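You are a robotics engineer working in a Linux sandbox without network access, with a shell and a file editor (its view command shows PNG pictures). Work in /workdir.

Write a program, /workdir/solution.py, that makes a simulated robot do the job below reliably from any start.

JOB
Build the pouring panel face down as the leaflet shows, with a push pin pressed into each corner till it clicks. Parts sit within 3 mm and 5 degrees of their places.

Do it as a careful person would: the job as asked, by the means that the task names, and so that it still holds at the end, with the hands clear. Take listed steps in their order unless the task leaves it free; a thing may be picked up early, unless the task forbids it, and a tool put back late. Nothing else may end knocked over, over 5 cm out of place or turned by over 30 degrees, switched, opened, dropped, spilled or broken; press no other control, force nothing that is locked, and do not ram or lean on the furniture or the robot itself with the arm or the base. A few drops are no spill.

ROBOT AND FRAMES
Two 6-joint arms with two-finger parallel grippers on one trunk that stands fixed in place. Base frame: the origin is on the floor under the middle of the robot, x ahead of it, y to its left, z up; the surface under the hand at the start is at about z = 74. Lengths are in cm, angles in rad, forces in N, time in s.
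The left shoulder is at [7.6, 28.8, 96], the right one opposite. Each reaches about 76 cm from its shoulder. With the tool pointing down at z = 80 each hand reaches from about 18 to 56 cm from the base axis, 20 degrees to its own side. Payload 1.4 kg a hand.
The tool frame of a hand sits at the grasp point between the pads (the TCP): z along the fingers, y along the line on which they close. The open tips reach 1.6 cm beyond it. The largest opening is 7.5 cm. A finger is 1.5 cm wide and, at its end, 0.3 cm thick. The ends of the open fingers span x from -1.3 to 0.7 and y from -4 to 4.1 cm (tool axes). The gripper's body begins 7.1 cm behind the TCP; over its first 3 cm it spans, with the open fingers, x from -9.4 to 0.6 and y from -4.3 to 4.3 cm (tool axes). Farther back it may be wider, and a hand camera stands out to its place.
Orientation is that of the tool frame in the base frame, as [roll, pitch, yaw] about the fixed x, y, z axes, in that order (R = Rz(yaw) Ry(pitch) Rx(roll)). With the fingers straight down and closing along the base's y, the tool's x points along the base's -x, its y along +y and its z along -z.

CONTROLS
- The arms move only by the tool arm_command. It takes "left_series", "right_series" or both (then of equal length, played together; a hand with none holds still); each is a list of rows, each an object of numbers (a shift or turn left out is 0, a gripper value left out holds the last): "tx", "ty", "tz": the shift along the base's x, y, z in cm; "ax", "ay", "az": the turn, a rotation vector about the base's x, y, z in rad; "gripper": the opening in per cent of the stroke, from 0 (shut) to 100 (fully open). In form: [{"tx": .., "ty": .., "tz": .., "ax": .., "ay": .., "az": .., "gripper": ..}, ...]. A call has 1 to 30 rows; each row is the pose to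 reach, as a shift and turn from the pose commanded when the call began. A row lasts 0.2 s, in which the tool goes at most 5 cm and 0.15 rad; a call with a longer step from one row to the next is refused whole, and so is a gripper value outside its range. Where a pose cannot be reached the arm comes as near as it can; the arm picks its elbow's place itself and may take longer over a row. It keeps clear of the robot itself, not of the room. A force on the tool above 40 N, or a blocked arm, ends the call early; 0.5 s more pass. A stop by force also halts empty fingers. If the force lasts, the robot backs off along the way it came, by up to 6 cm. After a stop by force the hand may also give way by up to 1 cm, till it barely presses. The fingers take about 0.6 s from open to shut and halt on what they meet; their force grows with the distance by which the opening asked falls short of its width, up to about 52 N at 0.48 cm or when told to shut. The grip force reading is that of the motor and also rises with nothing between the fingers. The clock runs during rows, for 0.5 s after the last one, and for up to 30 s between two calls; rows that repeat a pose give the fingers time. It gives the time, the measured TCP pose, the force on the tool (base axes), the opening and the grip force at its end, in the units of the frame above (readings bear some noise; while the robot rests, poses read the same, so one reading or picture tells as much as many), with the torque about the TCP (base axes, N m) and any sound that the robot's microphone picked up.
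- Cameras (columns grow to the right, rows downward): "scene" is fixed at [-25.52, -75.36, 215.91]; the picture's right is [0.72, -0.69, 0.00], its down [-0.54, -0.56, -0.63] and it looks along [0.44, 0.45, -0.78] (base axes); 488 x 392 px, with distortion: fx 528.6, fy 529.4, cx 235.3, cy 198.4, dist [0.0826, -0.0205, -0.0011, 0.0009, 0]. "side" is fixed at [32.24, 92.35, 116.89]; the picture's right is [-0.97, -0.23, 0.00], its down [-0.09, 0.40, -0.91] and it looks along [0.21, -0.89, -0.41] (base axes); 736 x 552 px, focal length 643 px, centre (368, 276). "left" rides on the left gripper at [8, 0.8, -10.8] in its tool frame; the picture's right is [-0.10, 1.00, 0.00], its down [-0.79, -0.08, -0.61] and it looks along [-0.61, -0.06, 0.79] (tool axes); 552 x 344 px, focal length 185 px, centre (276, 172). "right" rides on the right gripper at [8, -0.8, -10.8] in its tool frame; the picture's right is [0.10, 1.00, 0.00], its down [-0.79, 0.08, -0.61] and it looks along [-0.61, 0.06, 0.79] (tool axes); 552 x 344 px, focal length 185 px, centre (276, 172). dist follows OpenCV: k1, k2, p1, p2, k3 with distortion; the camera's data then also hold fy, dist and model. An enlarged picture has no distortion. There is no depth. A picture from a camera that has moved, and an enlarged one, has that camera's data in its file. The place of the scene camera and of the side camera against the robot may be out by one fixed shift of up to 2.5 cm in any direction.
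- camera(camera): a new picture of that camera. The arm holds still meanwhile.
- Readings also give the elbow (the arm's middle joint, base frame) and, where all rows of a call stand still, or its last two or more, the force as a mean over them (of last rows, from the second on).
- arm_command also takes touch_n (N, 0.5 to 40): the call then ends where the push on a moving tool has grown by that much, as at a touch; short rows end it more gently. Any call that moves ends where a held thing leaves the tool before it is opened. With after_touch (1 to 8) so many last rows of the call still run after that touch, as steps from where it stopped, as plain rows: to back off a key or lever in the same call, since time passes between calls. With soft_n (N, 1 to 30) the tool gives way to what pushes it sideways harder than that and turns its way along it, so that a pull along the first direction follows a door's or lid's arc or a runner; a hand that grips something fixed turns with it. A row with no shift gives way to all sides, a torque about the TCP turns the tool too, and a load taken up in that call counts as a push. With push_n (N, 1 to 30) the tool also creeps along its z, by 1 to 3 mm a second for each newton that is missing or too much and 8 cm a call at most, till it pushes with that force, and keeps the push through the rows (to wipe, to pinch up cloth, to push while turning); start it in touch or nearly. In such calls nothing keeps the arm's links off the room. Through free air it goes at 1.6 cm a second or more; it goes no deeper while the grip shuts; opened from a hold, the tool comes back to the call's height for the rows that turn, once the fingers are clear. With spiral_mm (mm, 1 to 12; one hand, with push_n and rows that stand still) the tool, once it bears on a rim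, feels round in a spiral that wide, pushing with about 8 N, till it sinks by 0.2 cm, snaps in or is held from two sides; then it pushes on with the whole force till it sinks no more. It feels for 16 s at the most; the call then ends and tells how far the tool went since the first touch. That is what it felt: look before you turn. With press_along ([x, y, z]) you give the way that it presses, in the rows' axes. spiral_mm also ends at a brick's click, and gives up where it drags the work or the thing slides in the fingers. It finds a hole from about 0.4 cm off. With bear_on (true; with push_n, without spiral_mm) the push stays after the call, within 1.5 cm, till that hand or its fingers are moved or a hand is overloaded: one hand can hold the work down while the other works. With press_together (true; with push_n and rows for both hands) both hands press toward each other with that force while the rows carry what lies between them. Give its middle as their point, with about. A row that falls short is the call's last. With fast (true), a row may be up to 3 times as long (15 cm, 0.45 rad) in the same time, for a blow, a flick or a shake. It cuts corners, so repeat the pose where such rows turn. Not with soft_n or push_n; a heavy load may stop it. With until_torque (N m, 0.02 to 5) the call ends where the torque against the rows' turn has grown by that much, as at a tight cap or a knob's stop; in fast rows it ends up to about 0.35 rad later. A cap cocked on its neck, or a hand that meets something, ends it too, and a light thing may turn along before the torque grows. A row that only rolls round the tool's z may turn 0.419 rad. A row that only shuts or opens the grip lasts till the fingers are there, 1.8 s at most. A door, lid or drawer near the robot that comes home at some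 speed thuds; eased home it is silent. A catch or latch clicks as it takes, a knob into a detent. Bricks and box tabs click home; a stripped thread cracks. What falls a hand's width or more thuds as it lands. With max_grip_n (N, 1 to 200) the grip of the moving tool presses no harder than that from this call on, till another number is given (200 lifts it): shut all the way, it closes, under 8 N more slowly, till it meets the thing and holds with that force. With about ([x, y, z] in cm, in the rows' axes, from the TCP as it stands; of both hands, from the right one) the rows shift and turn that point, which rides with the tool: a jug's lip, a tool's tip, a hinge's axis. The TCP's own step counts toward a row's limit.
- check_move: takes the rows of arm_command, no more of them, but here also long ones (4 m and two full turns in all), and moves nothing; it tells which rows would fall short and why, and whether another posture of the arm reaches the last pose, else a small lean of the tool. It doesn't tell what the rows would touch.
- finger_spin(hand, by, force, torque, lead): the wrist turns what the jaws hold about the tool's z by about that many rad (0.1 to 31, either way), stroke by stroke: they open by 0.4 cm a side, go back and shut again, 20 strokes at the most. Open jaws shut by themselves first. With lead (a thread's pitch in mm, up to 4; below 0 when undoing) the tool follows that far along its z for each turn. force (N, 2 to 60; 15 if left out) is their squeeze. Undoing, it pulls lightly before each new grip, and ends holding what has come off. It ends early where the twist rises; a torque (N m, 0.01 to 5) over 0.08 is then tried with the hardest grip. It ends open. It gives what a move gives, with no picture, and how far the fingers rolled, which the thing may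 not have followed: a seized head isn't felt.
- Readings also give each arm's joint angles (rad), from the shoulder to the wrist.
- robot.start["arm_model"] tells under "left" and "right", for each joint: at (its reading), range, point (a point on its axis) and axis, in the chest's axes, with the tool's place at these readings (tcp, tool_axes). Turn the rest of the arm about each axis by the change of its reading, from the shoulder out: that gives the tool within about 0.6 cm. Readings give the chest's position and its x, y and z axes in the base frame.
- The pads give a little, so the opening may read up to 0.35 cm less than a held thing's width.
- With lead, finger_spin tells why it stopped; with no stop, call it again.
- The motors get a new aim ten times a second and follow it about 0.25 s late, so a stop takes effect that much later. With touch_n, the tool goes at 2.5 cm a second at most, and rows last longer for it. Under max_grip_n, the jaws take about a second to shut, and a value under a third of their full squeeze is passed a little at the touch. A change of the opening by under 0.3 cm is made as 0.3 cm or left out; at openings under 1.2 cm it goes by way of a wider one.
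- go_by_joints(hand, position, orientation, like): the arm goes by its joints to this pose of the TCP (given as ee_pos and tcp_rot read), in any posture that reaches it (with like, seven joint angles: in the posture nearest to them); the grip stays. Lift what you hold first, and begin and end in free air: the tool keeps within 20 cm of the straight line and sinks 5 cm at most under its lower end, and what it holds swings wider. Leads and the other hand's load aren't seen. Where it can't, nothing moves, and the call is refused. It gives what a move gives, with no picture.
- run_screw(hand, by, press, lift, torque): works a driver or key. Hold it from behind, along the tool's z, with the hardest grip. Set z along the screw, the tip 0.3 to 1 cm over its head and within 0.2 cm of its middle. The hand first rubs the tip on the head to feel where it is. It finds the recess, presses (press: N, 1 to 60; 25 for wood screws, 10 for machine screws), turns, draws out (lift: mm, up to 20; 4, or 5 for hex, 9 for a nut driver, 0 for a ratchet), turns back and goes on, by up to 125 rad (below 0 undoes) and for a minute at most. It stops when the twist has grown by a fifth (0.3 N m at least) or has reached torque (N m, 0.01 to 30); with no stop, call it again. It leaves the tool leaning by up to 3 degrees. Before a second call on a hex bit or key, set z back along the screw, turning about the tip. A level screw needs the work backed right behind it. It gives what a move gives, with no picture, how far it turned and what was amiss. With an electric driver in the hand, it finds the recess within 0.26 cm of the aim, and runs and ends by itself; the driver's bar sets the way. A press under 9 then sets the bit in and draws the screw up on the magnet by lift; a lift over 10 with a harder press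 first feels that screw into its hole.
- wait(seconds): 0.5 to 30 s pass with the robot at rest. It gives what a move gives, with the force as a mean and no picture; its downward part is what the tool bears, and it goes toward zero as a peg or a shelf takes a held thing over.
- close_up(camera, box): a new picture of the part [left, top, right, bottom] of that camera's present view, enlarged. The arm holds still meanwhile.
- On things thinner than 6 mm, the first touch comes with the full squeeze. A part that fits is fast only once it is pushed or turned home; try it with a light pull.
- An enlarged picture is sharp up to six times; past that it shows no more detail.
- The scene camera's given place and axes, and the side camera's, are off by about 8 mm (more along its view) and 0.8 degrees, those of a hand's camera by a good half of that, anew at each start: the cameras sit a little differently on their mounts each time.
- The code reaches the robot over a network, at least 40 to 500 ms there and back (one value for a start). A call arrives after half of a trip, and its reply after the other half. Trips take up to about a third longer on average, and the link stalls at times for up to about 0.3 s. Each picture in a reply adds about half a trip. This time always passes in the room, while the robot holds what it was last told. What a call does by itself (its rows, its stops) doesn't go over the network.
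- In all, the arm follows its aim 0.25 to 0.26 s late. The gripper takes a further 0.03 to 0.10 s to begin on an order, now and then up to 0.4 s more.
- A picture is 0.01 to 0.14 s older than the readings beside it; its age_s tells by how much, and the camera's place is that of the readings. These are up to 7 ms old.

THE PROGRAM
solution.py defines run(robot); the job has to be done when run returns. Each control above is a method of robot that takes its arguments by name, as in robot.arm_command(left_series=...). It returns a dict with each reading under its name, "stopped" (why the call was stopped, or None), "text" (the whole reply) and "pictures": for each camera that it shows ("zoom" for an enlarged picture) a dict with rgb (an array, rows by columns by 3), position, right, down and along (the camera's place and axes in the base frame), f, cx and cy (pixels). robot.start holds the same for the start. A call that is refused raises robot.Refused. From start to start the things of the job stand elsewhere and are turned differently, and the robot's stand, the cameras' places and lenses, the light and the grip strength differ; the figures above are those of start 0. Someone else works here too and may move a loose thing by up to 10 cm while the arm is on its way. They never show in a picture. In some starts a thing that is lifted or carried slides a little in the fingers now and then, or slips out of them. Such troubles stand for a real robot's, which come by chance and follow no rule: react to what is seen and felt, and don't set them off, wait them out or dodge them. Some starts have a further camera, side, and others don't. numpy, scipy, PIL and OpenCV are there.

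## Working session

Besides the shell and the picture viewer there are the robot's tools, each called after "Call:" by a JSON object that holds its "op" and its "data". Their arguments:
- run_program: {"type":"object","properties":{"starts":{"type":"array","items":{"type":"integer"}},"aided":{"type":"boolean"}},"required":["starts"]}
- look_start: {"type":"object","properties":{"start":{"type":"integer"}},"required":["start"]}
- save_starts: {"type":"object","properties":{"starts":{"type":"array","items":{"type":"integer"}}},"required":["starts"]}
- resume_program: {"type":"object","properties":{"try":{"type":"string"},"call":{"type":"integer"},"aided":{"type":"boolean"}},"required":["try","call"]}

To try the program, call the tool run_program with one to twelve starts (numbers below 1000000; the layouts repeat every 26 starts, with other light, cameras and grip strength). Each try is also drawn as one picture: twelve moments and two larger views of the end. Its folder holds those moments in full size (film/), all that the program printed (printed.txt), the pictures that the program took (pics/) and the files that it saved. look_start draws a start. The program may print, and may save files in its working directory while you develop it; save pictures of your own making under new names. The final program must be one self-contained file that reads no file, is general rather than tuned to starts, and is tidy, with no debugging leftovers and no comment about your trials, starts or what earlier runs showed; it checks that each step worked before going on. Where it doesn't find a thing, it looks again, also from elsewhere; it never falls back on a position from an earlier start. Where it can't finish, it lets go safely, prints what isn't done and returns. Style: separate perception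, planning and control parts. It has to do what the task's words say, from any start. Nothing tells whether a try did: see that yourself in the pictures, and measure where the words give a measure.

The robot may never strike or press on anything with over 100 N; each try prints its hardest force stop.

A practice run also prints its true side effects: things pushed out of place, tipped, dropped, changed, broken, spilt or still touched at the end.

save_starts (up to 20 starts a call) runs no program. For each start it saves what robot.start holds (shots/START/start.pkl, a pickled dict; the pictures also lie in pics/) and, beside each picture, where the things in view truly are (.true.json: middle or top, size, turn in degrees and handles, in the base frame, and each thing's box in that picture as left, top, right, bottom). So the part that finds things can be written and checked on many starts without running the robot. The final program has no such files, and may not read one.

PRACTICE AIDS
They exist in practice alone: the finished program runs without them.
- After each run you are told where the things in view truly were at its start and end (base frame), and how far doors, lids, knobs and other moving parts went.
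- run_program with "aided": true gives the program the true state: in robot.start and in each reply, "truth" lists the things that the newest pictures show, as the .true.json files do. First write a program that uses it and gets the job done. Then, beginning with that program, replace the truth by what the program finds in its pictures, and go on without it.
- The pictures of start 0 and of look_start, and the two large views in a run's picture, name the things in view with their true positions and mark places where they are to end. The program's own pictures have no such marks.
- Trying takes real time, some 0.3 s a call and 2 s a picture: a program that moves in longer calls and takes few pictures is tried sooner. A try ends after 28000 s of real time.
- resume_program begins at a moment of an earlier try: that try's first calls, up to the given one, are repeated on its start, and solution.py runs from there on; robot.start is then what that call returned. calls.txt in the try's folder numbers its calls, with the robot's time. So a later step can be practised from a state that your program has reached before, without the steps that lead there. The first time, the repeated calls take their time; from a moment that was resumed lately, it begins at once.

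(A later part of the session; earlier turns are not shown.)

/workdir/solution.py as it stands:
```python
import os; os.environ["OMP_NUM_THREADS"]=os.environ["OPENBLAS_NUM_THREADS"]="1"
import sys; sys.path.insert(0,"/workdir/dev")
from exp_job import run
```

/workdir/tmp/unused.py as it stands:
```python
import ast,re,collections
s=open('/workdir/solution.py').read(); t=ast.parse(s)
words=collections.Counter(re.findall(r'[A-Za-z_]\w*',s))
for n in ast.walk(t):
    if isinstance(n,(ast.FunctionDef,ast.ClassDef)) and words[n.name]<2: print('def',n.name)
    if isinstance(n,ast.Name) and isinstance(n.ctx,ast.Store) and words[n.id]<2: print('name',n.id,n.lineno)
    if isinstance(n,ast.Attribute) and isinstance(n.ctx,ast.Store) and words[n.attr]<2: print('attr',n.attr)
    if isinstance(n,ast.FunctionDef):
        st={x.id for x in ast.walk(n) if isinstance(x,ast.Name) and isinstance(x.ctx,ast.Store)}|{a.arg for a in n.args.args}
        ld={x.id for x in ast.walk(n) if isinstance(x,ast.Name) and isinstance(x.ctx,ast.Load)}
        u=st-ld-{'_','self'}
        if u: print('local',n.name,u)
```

View /workdir/tmp/p.png

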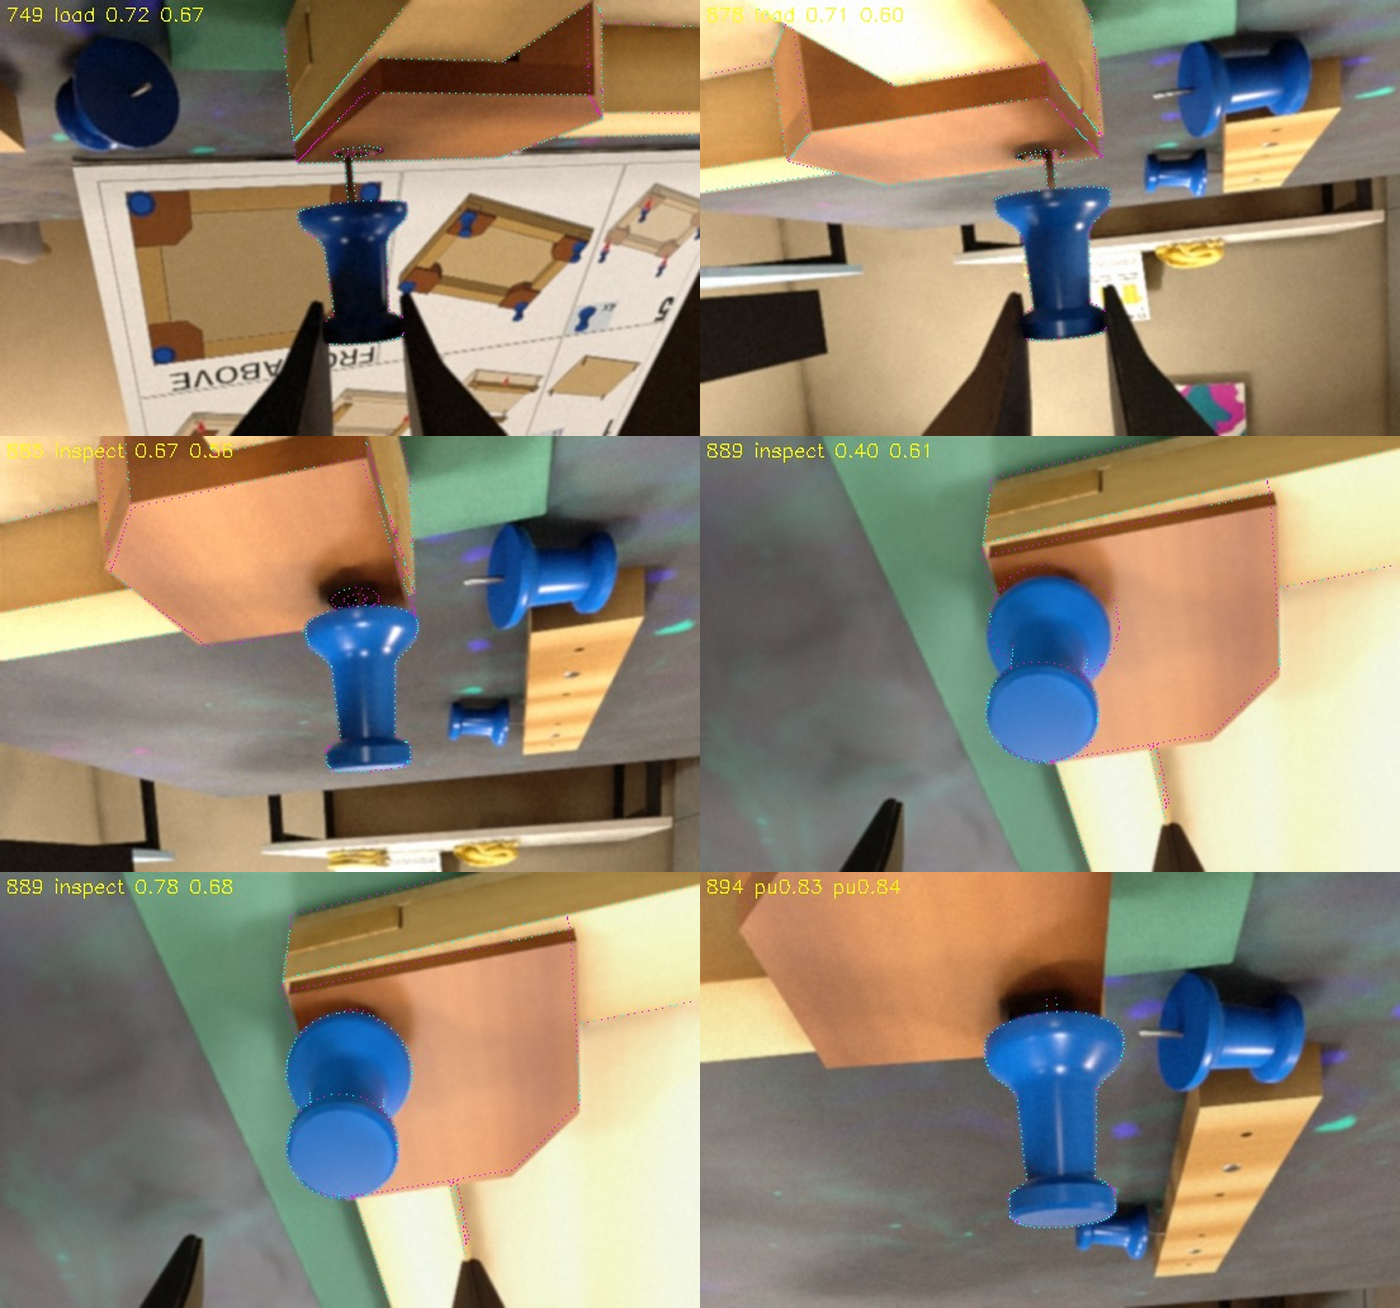

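```bash
cd /workdir && cat dev/build.py && ls src tmp | head -100 && wc -l src/*.py
```

```text
import glob,sys,re
src=''.join(open(f).read() for f in sorted(glob.glob('/workdir/src/*.py')))
open('/workdir/dev/sol.py','w').write(src+'\n\ndef DEBUG(*args):\n    pass\n')
if len(sys.argv)>1:
    if sys.argv[1]=='final': open('/workdir/solution.py','w').write(re.sub(r'(?m)^ *DEBUG\(.*\n','',src))
    else: open('/workdir/solution.py','w').write(f'import os; os.environ["OMP_NUM_THREADS"]=os.environ["OPENBLAS_NUM_THREADS"]="1"\nimport sys; sys.path.insert(0,"/workdir/dev")\nfrom {sys.argv[1]} import run\n')
src:
a_base.py
b_shapes.py
c_fit.py
d_find.py
e_kinematics.py
f_plan.py
g_control.py
h_survey.py
i_skills.py
j_job.py

tmp:
a.png
a.py
a.txt
arms.pkl
aud.py
b.png
b.txt
blk.py
blk2.py
blkd.py
bm.py
body.pkl
body.py
body2.py
body3.py
cam.py
cov.py
cov2.py
crop.py
dbg146.py
e.py
e1.py
e2.py
e3.py
e4.py
e5.py
e6.py
e7.py
evleaf.py
evleaf2.py
final_v13.py
final_v14.py
fz.py
js1.txt
leaf.pkl
leaftrue.pkl
lf.py
mkleaf.py
nw.py
nw2.py
nw3.py
nw4.py
nw5.py
o1.txt
o2.txt
oor.py
osc.py
ov.py
ov2.py
p.png
p1.png
p1.txt
p2.png
p2.txt
p3.png
ph.py
ph1.txt
ph2.txt
pin.py
push.py
q.png
raw.py
rawl.py
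rd.py
reach.py
refac.py
rel.py
rk.py
rows.json
rows.py
rp.py
setp.py
setz.py
slips.py
sol_old.py
solution_stub.py
src_v0
src_v1
src_v10
src_v11
src_v12
src_v13
src_v14
src_v2
src_v3
src_v4
src_v5
   136 src/a_base.py
   416 src/b_shapes.py
   298 src/c_fit.py
   305 src/d_find.py
   162 src/e_kinematics.py
   547 src/f_plan.py
   201 src/g_control.py
   192 src/h_survey.py
   405 src/i_skills.py
   190 src/j_job.py
  2852 total
```

```bash
cd /workdir && python3 dev/build.py final && python3 tmp/unused.py; awk 'length>120' solution.py | wc -l; grep -n "DEBUG" solution.py | head; grep -n "open(\|import " solution.py; cp solution.py tmp/final_v15.py; cp -r src tmp/src_v15; python3 -m py_compile solution.py && wc solution.py
```

```text
0
12:import collections
13:import contextlib
14:import functools
15:import itertools
17:import cv2
18:import numpy as np
19:from scipy.linalg import eigh
20:from scipy.ndimage import grey_erosion
21:from scipy.optimize import least_squares, linprog
22:from scipy.spatial import ConvexHull
23:from scipy.spatial.transform import Rotation
  2817  16317 136195 solution.py
```

Call:
{"op": "run_program", "data": {"starts": [284,285,286,287,288,289,290,291,292,293,294,295]}}

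```text
start 284: the program ran to its end; ended at 1363 s after 976 calls; force stops 0; side effects: none; picture: runs/076_start284/film.png
truly, at the start (base frame, cm): long bar middle [52.5, 25.6, 75.0], turned -164.0 degrees; short bar middle [42.3, -19.2, 75.0], turned 2.0 degrees; long bar middle [24.2, 14.8, 75.0], turned -94.0 degrees; short bar middle [41.9, -24.9, 75.0], turned 180.0 degrees; corner block middle [32.8, 45.1, 74.9], turned 13.0 degrees; corner block middle [27.2, 33.3, 74.9], turned 78.0 degrees; corner block middle [29.9, -42.9, 74.9], turned 28.0 degrees; corner block middle [39.4, -47.0, 74.9], turned 88.0 degrees; blue push pin middle [28.3, -20.1, 75.2], turned 173.0 degrees; blue push pin middle [61.5, 0.3, 75.2], turned 135.0 degrees; blue push pin middle [38.7, -35.6, 75.2], turned -112.0 degrees; blue push pin middle [72.1, -26.8, 75.2], turned 51.0 degrees; birch panel middle [42.0, 2.0, 75.9], turned -90.0 degrees
truly, at the end (base frame, cm): long bar middle [33.0, 2.1, 75.9], turned 89.0 degrees; short bar middle [42.1, 13.5, 75.9], turned 0.0 degrees; long bar middle [51.0, 1.8, 75.9], turned -91.0 degrees; short bar middle [41.9, -9.6, 75.9], turned 179.0 degrees; corner block middle [49.5, 11.8, 76.4], turned -1.0 degrees; corner block middle [34.7, 12.0, 76.4], turned 90.0 degrees; corner block middle [34.5, -7.9, 76.4], turned 179.0 degrees; corner block middle [49.3, -8.0, 76.4], turned -92.0 degrees; blue push pin middle [51.0, 13.4, 78.4], turned -166.0 degrees; blue push pin middle [33.1, 13.5, 78.4], turned 84.0 degrees; blue push pin middle [33.0, -9.5, 78.4], turned -103.0 degrees; blue push pin middle [50.8, -9.6, 78.4], turned 169.0 degrees
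Setback: a long bar is not where it was.

start 285: the program ran to its end; ended at 1592 s after 1068 calls; force stops 0; side effects: none; picture: runs/076_start285/film.png
truly, at the start (base frame, cm): long bar middle [30.4, 28.3, 75.0], turned 98.0 degrees; short bar middle [30.8, -3.5, 75.0], turned 75.0 degrees; long bar middle [47.8, 39.0, 75.0], turned 163.0 degrees; short bar middle [36.4, -30.7, 75.0], turned -83.0 degrees; corner block middle [69.4, 44.6, 74.9], turned 39.0 degrees; corner block middle [64.5, 27.6, 74.9], turned -113.0 degrees; corner block middle [44.7, -10.2, 74.9], turned -151.0 degrees; corner block middle [51.8, -20.1, 74.9], turned -110.0 degrees; blue push pin middle [64.8, 13.1, 75.2], turned -173.0 degrees; blue push pin middle [64.5, -27.3, 75.2], turned 168.0 degrees; blue push pin middle [56.7, -39.4, 75.2], turned -62.0 degrees; blue push pin middle [66.7, 3.6, 75.2], turned 124.0 degrees; birch panel middle [47.0, 12.0, 75.9], turned -90.0 degrees
truly, at the end (base frame, cm): long bar middle [56.4, 11.8, 75.9], turned -90.0 degrees; short bar middle [47.4, 23.4, 75.9], turned -180.0 degrees; long bar middle [38.4, 11.9, 75.9], turned 90.0 degrees; short bar middle [47.4, 0.3, 75.9], turned 0.0 degrees; corner block middle [54.7, 21.8, 76.4], turned -1.0 degrees; corner block middle [40.0, 21.8, 76.4], turned 90.0 degrees; corner block middle [54.8, 1.9, 76.4], turned -90.0 degrees; corner block middle [40.0, 1.9, 76.4], turned -180.0 degrees; blue push pin middle [56.3, 23.4, 78.4], turned -132.0 degrees; blue push pin middle [38.4, 23.4, 78.4], turned -150.0 degrees; blue push pin middle [38.4, 0.3, 78.4], turned -159.0 degrees; blue push pin middle [56.4, 0.4, 78.4], turned -139.0 degrees
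Setback: the panel is not to be seen.
Setback: a corner block is not where it was.

start 286: the program ran to its end; ended at 1647 s after 1204 calls; force stops 0; side effects: none; picture: runs/076_start286/film.png
truly, at the start (base frame, cm): long bar middle [48.2, 25.6, 75.0], turned -2.0 degrees; short bar middle [46.8, -15.7, 75.0], turned -10.0 degrees; long bar middle [31.2, 22.4, 75.0], turned -84.0 degrees; short bar middle [42.4, -22.8, 75.0], turned 173.0 degrees; corner block middle [40.2, 48.9, 74.9], turned -85.0 degrees; corner block middle [48.1, 35.8, 74.9], turned 115.0 degrees; corner block middle [40.4, -34.1, 74.9], turned 173.0 degrees; corner block middle [63.6, -6.9, 74.9], turned -136.0 degrees; blue push pin middle [80.3, -24.5, 75.2], turned 36.0 degrees; blue push pin middle [49.7, -37.0, 75.2], turned -102.0 degrees; blue push pin middle [62.1, -37.1, 75.2], turned -127.0 degrees; blue push pin middle [50.1, -29.1, 75.2], turned -92.0 degrees; birch panel middle [47.0, 7.0, 75.9], turned -90.0 degrees
truly, at the end (base frame, cm): long bar middle [56.1, 7.0, 75.9], turned -90.0 degrees; short bar middle [47.1, 18.5, 75.9], turned 0.0 degrees; long bar middle [38.2, 6.9, 75.9], turned 90.0 degrees; short bar middle [47.2, -4.5, 75.9], turned -180.0 degrees; corner block middle [54.5, 17.0, 76.4], turned 0.0 degrees; corner block middle [39.7, 16.9, 76.4], turned 91.0 degrees; corner block middle [54.5, -2.9, 76.4], turned -89.0 degrees; corner block middle [39.8, -2.9, 76.4], turned -179.0 degrees; blue push pin middle [56.1, -4.5, 78.4], turned 176.0 degrees; blue push pin middle [38.1, 18.4, 78.4], turned 165.0 degrees; blue push pin middle [56.0, 18.5, 78.4], turned -165.0 degrees; blue push pin middle [38.2, -4.6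, 78.4], turned -75.0 degrees
Setback: the left arm was stopped: stopped in row 8 (left hand): the held thing left the tool; the commanded pose is now the measured one.
Setback: a corner block is not where it was.

start 287: the program ran to its end; ended at 1339 s after 925 calls; force stops 0; side effects: none; picture: runs/076_start287/film.png
truly, at the start (base frame, cm): long bar middle [48.4, 22.4, 75.0], turned -1.0 degrees; short bar middle [46.9, -17.4, 75.0], turned 0.0 degrees; long bar middle [51.5, 27.5, 75.0], turned 4.0 degrees; short bar middle [45.7, -40.9, 75.0], turned 173.0 degrees; corner block middle [33.3, 48.3, 74.9], turned 162.0 degrees; corner block middle [42.6, 38.5, 74.9], turned 29.0 degrees; corner block middle [36.9, -29.3, 74.9], turned -94.0 degrees; corner block middle [46.3, -23.4, 74.9], turned 91.0 degrees; blue push pin middle [64.7, -9.6, 75.2], turned 160.0 degrees; blue push pin middle [31.9, -20.0, 75.2], turned 172.0 degrees; blue push pin middle [55.0, -26.6, 75.2], turned -48.0 degrees; blue push pin middle [65.9, -35.1, 75.2], turned 6.0 degrees; birch panel middle [47.0, 2.0, 75.9], turned -90.0 degrees
truly, at the end (base frame, cm): long bar middle [55.9, 2.0, 75.9], turned -89.0 degrees; short bar middle [47.0, -9.6, 75.9], turned 0.0 degrees; long bar middle [38.0, 1.9, 75.9], turned -90.0 degrees; short bar middle [46.8, 13.5, 75.9], turned -179.0 degrees; corner block middle [39.5, 11.8, 76.4], turned 90.0 degrees; corner block middle [54.2, 12.0, 76.4], turned 0.0 degrees; corner block middle [54.4, -7.9, 76.4], turned -89.0 degrees; corner block middle [39.7, -8.0, 76.4], turned 180.0 degrees; blue push pin middle [56.0, -9.4, 78.4], turned 89.0 degrees; blue push pin middle [55.8, 13.6, 78.4],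 turned -154.0 degrees; blue push pin middle [37.9, 13.4, 78.4], turned 166.0 degrees; blue push pin middle [38.1, -9.6, 78.4], turned -5.0 degrees

start 288: the program ran to its end; ended at 1773 s after 1270 calls; force stops 0; side effects: none; picture: runs/076_start288/film.png
truly, at the start (base frame, cm): long bar middle [51.4, 27.4, 75.0], turned 4.0 degrees; short bar middle [43.9, -14.9, 75.0], turned 0.0 degrees; long bar middle [44.1, 32.9, 75.0], turned 3.0 degrees; short bar middle [47.9, -32.2, 75.0], turned 64.0 degrees; corner block middle [61.6, 40.9, 74.9], turned -149.0 degrees; corner block middle [43.6, 54.8, 74.9], turned 65.0 degrees; corner block middle [33.6, -28.7, 74.9], turned 109.0 degrees; corner block middle [65.9, -42.2, 74.9], turned 102.0 degrees; blue push pin middle [71.1, -16.2, 75.2], turned -154.0 degrees; blue push pin middle [63.9, -2.4, 75.2], turned 150.0 degrees; blue push pin middle [72.2, -22.4, 75.2], turned -144.0 degrees; blue push pin middle [58.4, -38.5, 75.2], turned -99.0 degrees; birch panel middle [47.0, 7.0, 75.9], turned -90.0 degrees
truly, at the end (base frame, cm): long bar middle [53.9, 7.5, 75.9], turned -88.0 degrees; short bar middle [45.3, -4.4, 75.9], turned 2.0 degrees; long bar middle [35.9, 6.9, 75.9], turned -88.0 degrees; short bar middle [44.6, 18.7, 75.9], turned -178.0 degrees; corner block middle [37.2, 16.8, 76.4], turned 92.0 degrees; corner block middle [52.0, 17.3, 76.4], turned 2.0 degrees; corner block middle [52.6, -2.5, 76.4], turned -88.0 degrees; corner block middle [37.8, -3.0, 76.4], turned -178.0 degrees; blue push pin middle [36.4, -4.6, 78.4], turned 107.0 degrees; blue push pin middle [54.2, -4.0, 78.4], turned -60.0 degrees; blue push pin middle [53.5, 18.9, 78.4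], turned -82.0 degrees; blue push pin middle [35.7, 18.4, 78.4], turned -72.0 degrees
Setback: the short bar does not go on its dowel.
Setback: a push pin does not sit right.

start 289: the program ran to its end; ended at 1487 s after 949 calls; force stops 0; side effects: none; picture: runs/076_start289/film.png
truly, at the start (base frame, cm): long bar middle [47.0, 37.5, 75.0], turned 0.0 degrees; short bar middle [47.7, -7.9, 75.0], turned 24.0 degrees; long bar middle [43.0, 47.0, 75.0], turned 6.0 degrees; short bar middle [29.6, 3.4, 75.0], turned 98.0 degrees; corner block middle [33.6, 61.1, 74.9], turned 40.0 degrees; corner block middle [31.4, 30.9, 74.9], turned -123.0 degrees; corner block middle [69.7, -4.2, 74.9], turned -180.0 degrees; corner block middle [58.6, -30.4, 74.9], turned 6.0 degrees; blue push pin middle [66.0, 19.6, 75.2], turned 145.0 degrees; blue push pin middle [68.4, -21.0, 75.2], turned -72.0 degrees; blue push pin middle [50.8, -21.4, 75.2], turned -67.0 degrees; blue push pin middle [39.5, -24.9, 75.2], turned 146.0 degrees; birch panel middle [47.0, 17.0, 75.9], turned -90.0 degrees
truly, at the end (base frame, cm): long bar middle [38.1, 16.8, 75.9], turned -90.0 degrees; short bar middle [47.2, 5.3, 75.9], turned 0.0 degrees; long bar middle [56.1, 16.9, 75.9], turned -90.0 degrees; short bar middle [47.0, 28.4, 75.9], turned -180.0 degrees; corner block middle [54.4, 26.8, 76.4], turned 0.0 degrees; corner block middle [39.8, 6.8, 76.4], turned -180.0 degrees; corner block middle [54.5, 6.9, 76.4], turned -89.0 degrees; corner block middle [39.6, 26.7, 76.4], turned 90.0 degrees; blue push pin middle [56.1, 5.4, 78.4], turned -178.0 degrees; blue push pin middle [38.2, 5.3, 78.4], turned -166.0 degrees; blue push pin middle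 [56.0, 28.4, 78.4], turned -121.0 degrees; blue push pin middle [38.0, 28.3, 78.4], turned -150.0 degrees
Setback: the left arm was stopped: stopped in row 7 (left hand): the held thing left the tool; the commanded pose is now the measured one.

start 290: the program ran to its end; ended at 1439 s after 1089 calls; force stops 0; side effects: none; picture: runs/076_start290/film.png
truly, at the start (base frame, cm): long bar middle [39.5, 32.9, 75.0], turned -1.0 degrees; short bar middle [40.1, -9.3, 75.0], turned -4.0 degrees; long bar middle [47.7, 40.0, 75.0], turned -168.0 degrees; short bar middle [41.1, -15.1, 75.0], turned 1.0 degrees; corner block middle [56.4, 50.3, 74.9], turned 140.0 degrees; corner block middle [29.3, 56.9, 74.9], turned -168.0 degrees; corner block middle [41.8, -28.8, 74.9], turned 16.0 degrees; corner block middle [52.6, -33.5, 74.9], turned 76.0 degrees; blue push pin middle [37.8, -6.6, 75.2], turned -104.0 degrees; blue push pin middle [53.5, -23.0, 75.4], turned 163.0 degrees; blue push pin middle [56.7, -2.4, 75.2], turned 166.0 degrees; blue push pin middle [69.8, -22.9, 75.2], turned -9.0 degrees; birch panel middle [42.0, 12.0, 75.9], turned -90.0 degrees
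truly, at the end (base frame, cm): long bar middle [51.1, 12.0, 75.9], turned -90.0 degrees; short bar middle [42.1, 23.5, 75.9], turned 1.0 degrees; long bar middle [33.1, 11.9, 75.9], turned 90.0 degrees; short bar middle [42.2, 0.4, 75.9], turned 0.0 degrees; corner block middle [34.7, 21.7, 76.4], turned 89.0 degrees; corner block middle [49.4, 21.9, 76.4], turned 0.0 degrees; corner block middle [34.8, 2.0, 76.4], turned -180.0 degrees; corner block middle [49.5, 2.1, 76.4], turned -89.0 degrees; blue push pin middle [33.1, 23.4, 78.4], turned -15.0 degrees; blue push pin middle [33.3, 0.3, 78.4], turned -67.0 degrees; blue push pin middle [51.2, 0.5, 78.4], turned -175.0 degrees; blue push pin middle [51.0, 23.5, 78.4], turned -123.0 degrees
Setback: a push pin is not to be seen on its seat.
Setback: the push pin is not to be seen in the fingers.

start 291: the program ran to its end; ended at 1268 s after 858 calls; force stops 0; side effects: none; picture: runs/076_start291/film.png
truly, at the start (base frame, cm): long bar middle [56.7, 43.8, 75.0], turned -84.0 degrees; short bar middle [28.6, -16.7, 75.0], turned -90.0 degrees; long bar middle [34.0, 60.4, 75.0], turned 76.0 degrees; short bar middle [34.2, -1.5, 75.0], turned 2.0 degrees; corner block middle [44.0, 61.9, 74.9], turned 126.0 degrees; corner block middle [37.1, 39.8, 74.9], turned -66.0 degrees; corner block middle [35.6, -17.8, 74.9], turned -165.0 degrees; corner block middle [45.4, -11.8, 74.9], turned 158.0 degrees; blue push pin middle [50.9, -12.1, 75.2], turned 169.0 degrees; blue push pin middle [61.0, 18.9, 75.2], turned 15.0 degrees; blue push pin middle [45.0, -27.9, 75.2], turned -143.0 degrees; blue push pin middle [62.8, 0.9, 75.2], turned -147.0 degrees; birch panel middle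 [42.0, 17.0, 75.9], turned -90.0 degrees
truly, at the end (base frame, cm): long bar middle [33.2, 16.9, 75.9], turned 90.0 degrees; short bar middle [42.2, 28.4, 75.9], turned 0.0 degrees; long bar middle [51.2, 17.0, 75.9], turned -90.0 degrees; short bar middle [42.3, 5.4, 75.9], turned 0.0 degrees; corner block middle [49.6, 7.0, 76.4], turned -89.0 degrees; corner block middle [49.5, 26.9, 76.4], turned 0.0 degrees; corner block middle [35.0, 7.0, 76.4], turned -179.0 degrees; corner block middle [34.8, 26.8, 76.4], turned 91.0 degrees; blue push pin middle [33.4, 5.3, 78.4], turned -50.0 degrees; blue push pin middle [33.2, 28.3, 78.4], turned -166.0 degrees; blue push pin middle [51.3, 5.5, 78.4], turned -159.0 degrees; blue push pin middle [51.1, 28.5, 78.4], turned -149.0 degrees

start 292: the program ran to its end; ended at 1642 s after 1019 calls; force stops 0; side effects: none; picture: runs/076_start292/film.png
truly, at the start (base frame, cm): long bar middle [31.6, 60.3, 75.0], turned 78.0 degrees; short bar middle [32.7, -29.9, 75.0], turned 147.0 degrees; long bar middle [44.9, 38.4, 75.0], turned -23.0 degrees; short bar middle [40.7, -10.2, 75.0], turned 61.0 degrees; corner block middle [57.1, 59.2, 74.9], turned 114.0 degrees; corner block middle [22.4, 37.9, 74.9], turned 79.0 degrees; corner block middle [29.3, -6.5, 74.9], turned -178.0 degrees; corner block middle [47.3, -28.0, 74.9], turned 61.0 degrees; blue push pin middle [56.4, 3.8, 75.2], turned 71.0 degrees; blue push pin middle [55.8, 15.7, 75.2], turned 120.0 degrees; blue push pin middle [60.4, -13.9, 75.2], turned -166.0 degrees; blue push pin middle [55.1, -22.0, 75.2], turned 26.0 degrees; birch panel middle [37.0, 17.0, 75.9], turned -90.0 degrees
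truly, at the end (base frame, cm): long bar middle [46.1, 17.1, 75.9], turned -90.0 degrees; short bar middle [37.1, 28.7, 75.9], turned -180.0 degrees; long bar middle [28.1, 17.2, 75.9], turned -90.0 degrees; short bar middle [37.1, 5.6, 75.9], turned 0.0 degrees; corner block middle [44.5, 27.1, 76.4], turned 0.0 degrees; corner block middle [29.8, 27.1, 76.4], turned 89.0 degrees; corner block middle [44.5, 7.2, 76.4], turned -90.0 degrees; corner block middle [29.8, 7.2, 76.4], turned -180.0 degrees; blue push pin middle [46.1, 5.7, 78.5], turned -175.0 degrees; blue push pin middle [28.2, 5.6, 78.4], turned 64.0 degrees; blue push pin middle [46.1, 28.7, 78.4], turned -117.0 degrees; blue push pin middle [28.1, 28.7, 78.4], turned -106.0 degrees; birch panel middle [37.1, 17.2, 75.9], turned -90.0 degrees
Setback: the right arm was stopped: stopped in row 8 (right hand): the held thing left the tool; the commanded pose is now the measured one.

start 293: the program ran to its end; ended at 1288 s after 991 calls; force stops 0; side effects: none; picture: runs/076_start293/film.png
truly, at the start (base frame, cm): long bar middle [40.6, 32.5, 75.0], turned -177.0 degrees; short bar middle [32.9, -9.5, 75.0], turned 1.0 degrees; long bar middle [37.5, 42.7, 75.0], turned -11.0 degrees; short bar middle [34.5, -14.8, 75.0], turned -1.0 degrees; corner block middle [29.5, 54.5, 74.9], turned 65.0 degrees; corner block middle [39.5, 54.9, 74.9], turned -14.0 degrees; corner block middle [37.6, -31.3, 74.9], turned -41.0 degrees; corner block middle [24.2, -21.0, 74.9], turned -94.0 degrees; blue push pin middle [40.3, -4.4, 75.3], turned -38.0 degrees; blue push pin middle [57.0, 1.9, 75.2], turned -94.0 degrees; blue push pin middle [52.2, 12.4, 75.2], turned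 -137.0 degrees; blue push pin middle [55.9, -17.5, 75.2], turned -120.0 degrees; birch panel middle [37.0, 12.0, 75.9], turned -90.0 degrees
truly, at the end (base frame, cm): long bar middle [46.3, 12.0, 75.9], turned 90.0 degrees; short bar middle [37.4, 23.6, 75.9], turned -1.0 degrees; long bar middle [28.3, 12.2, 75.9], turned -91.0 degrees; short bar middle [37.2, 0.6, 75.9], turned 0.0 degrees; corner block middle [44.8, 21.9, 76.4], turned 0.0 degrees; corner block middle [44.6, 2.1, 76.4], turned -90.0 degrees; corner block middle [30.1, 22.0, 76.4], turned 88.0 degrees; corner block middle [29.9, 2.3, 76.4], turned -180.0 degrees; blue push pin middle [28.5, 23.7, 78.4], turned -154.0 degrees; blue push pin middle [46.4, 23.5, 78.4], turned -145.0 degrees; blue push pin middle [46.1, 0.5, 78.4], turned -28.0 degrees; blue push pin middle [28.2, 0.6, 78.4], turned -24.0 degrees
Setback: the push pin does not go on its dowel.

start 294: the program ran to its end; ended at 1262 s after 917 calls; force stops 0; side effects: none; picture: runs/076_start294/film.png
truly, at the start (base frame, cm): long bar middle [50.2, 34.1, 75.0], turned -2.0 degrees; short bar middle [60.3, 9.4, 75.0], turned -95.0 degrees; long bar middle [24.0, 44.7, 75.0], turned -86.0 degrees; short bar middle [41.9, -16.9, 75.0], turned -1.0 degrees; corner block middle [41.3, 43.1, 74.9], turned -98.0 degrees; corner block middle [61.5, 44.6, 74.9], turned 57.0 degrees; corner block middle [50.0, -10.0, 74.9], turned -95.0 degrees; corner block middle [29.0, -34.1, 74.9], turned -101.0 degrees; blue push pin middle [25.1, -2.6, 75.2], turned -126.0 degrees; blue push pin middle [63.2, -22.3, 75.2], turned 9.0 degrees; blue push pin middle [45.2, -34.8, 75.2], turned 178.0 degrees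; blue push pin middle [26.1, -8.5, 75.2], turned 76.0 degrees; birch panel middle [42.0, 12.0, 75.9], turned -90.0 degrees
truly, at the end (base frame, cm): long bar middle [51.0, 12.3, 75.9], turned -91.0 degrees; short bar middle [41.9, 0.8, 75.9], turned -1.0 degrees; long bar middle [33.0, 12.5, 75.9], turned 89.0 degrees; short bar middle [42.2, 23.9, 75.9], turned -1.0 degrees; corner block middle [49.3, 2.4, 76.4], turned -91.0 degrees; corner block middle [49.5, 22.2, 76.4], turned -1.0 degrees; corner block middle [34.5, 2.6, 76.4], turned 179.0 degrees; corner block middle [34.8, 22.3, 76.4], turned 89.0 degrees; blue push pin middle [32.9, 0.9, 78.4], turned -64.0 degrees; blue push pin middle [50.8, 0.7, 78.4], turned -146.0 degrees; blue push pin middle [51.1, 23.7, 78.4], turned -136.0 degrees; blue push pin middle [33.3, 24.0, 78.4], turned -166.0 degrees
Setback: the right arm was stopped: stopped in row 8 (right hand): the held thing left the tool; the commanded pose is now the measured one.
Setback: a short bar is not where it was.

start 295: the program ran to its end; ended at 1592 s after 1124 calls; force stops 0; side effects: none; picture: runs/076_start295/film.png
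truly, at the start (base frame, cm): long bar middle [57.8, 28.4, 75.0], turned 14.0 degrees; short bar middle [45.1, -12.1, 75.0], turned -1.0 degrees; long bar middle [33.0, 39.9, 75.0], turned -95.0 degrees; short bar middle [45.6, -22.4, 75.0], turned 5.0 degrees; corner block middle [57.0, 41.5, 74.9], turned 160.0 degrees; corner block middle [44.0, 40.2, 74.9], turned 158.0 degrees; corner block middle [42.8, -31.0, 74.9], turned 75.0 degrees; corner block middle [34.0, -40.9, 74.9], turned 101.0 degrees; blue push pin middle [30.9, -13.4, 75.2], turned -169.0 degrees; blue push pin middle [76.8, -21.1, 75.2], turned -26.0 degrees; blue push pin middle [66.9, -2.5, 75.2], turned -8.0 degrees; blue push pin middle [68.7, -25.7, 75.2], turned -101.0 degrees; birch panel middle [47.0, 7.0, 75.9], turned -90.0 degrees
truly, at the end (base frame, cm): long bar middle [56.0, 6.9, 75.9], turned -90.0 degrees; short bar middle [46.9, 18.4, 75.9], turned 0.0 degrees; long bar middle [38.0, 6.9, 75.9], turned 90.0 degrees; short bar middle [47.0, -4.6, 75.9], turned 0.0 degrees; corner block middle [39.6, 16.8, 76.4], turned 90.0 degrees; corner block middle [54.3, 16.8, 76.4], turned 0.0 degrees; corner block middle [54.4, -3.0, 76.4], turned -89.0 degrees; corner block middle [39.6, -3.0, 76.4], turned 180.0 degrees; blue push pin middle [37.9, 18.4, 78.4], turned -164.0 degrees; blue push pin middle [56.0, -4.6, 78.4], turned 158.0 degrees; blue push pin middle [38.1, -4.6, 78.4], turned 166.0 degrees; blue push pin middle [55.9, 18.4, 78.4], turned -95.0 degrees
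```

```bash
cd /workdir && ls runs/076_start292 | head -20; for s in 284 285 286 287 288 289 290 291 292 293 294 295; do echo -n "$s clicks: "; grep -ci "click" runs/076_start$s/calls.txt; cat runs/076_start$s/printed.txt; done; head -5 runs/076_start292/calls.txt; grep -n -i "click\|thud" runs/076_start292/calls.txt | cut -c1-300
```

```text
calls.txt
film
film.png
pics
printed.txt
solution.py
284 clicks: 0
Setback: a long bar is not where it was.
285 clicks: 0
Setback: the panel is not to be seen.
Setback: a corner block is not where it was.
286 clicks: 0
Setback: the left arm was stopped: stopped in row 8 (left hand): the held thing left the tool; the commanded pose is now the measured one.
Setback: a corner block is not where it was.
287 clicks: 0
288 clicks: 0
Setback: the short bar does not go on its dowel.
Setback: a push pin does not sit right.
289 clicks: 0
Setback: the left arm was stopped: stopped in row 7 (left hand): the held thing left the tool; the commanded pose is now the measured one.
290 clicks: 0
Setback: a push pin is not to be seen on its seat.
Setback: the push pin is not to be seen in the fingers.
291 clicks: 0
292 clicks: 0
Setback: the right arm was stopped: stopped in row 8 (right hand): the held thing left the tool; the commanded pose is now the measured one.
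293 clicks: 0
Setback: the push pin does not go on its dowel.
294 clicks: 0
Setback: the right arm was stopped: stopped in row 8 (right hand): the held thing left the tool; the commanded pose is now the measured one.
Setback: a short bar is not where it was.
295 clicks: 0
1 3.3 s arm_command
2 7.4 s arm_command
3 7.7 s camera
4 8.8 s close_up
5 9.5 s close_up
```

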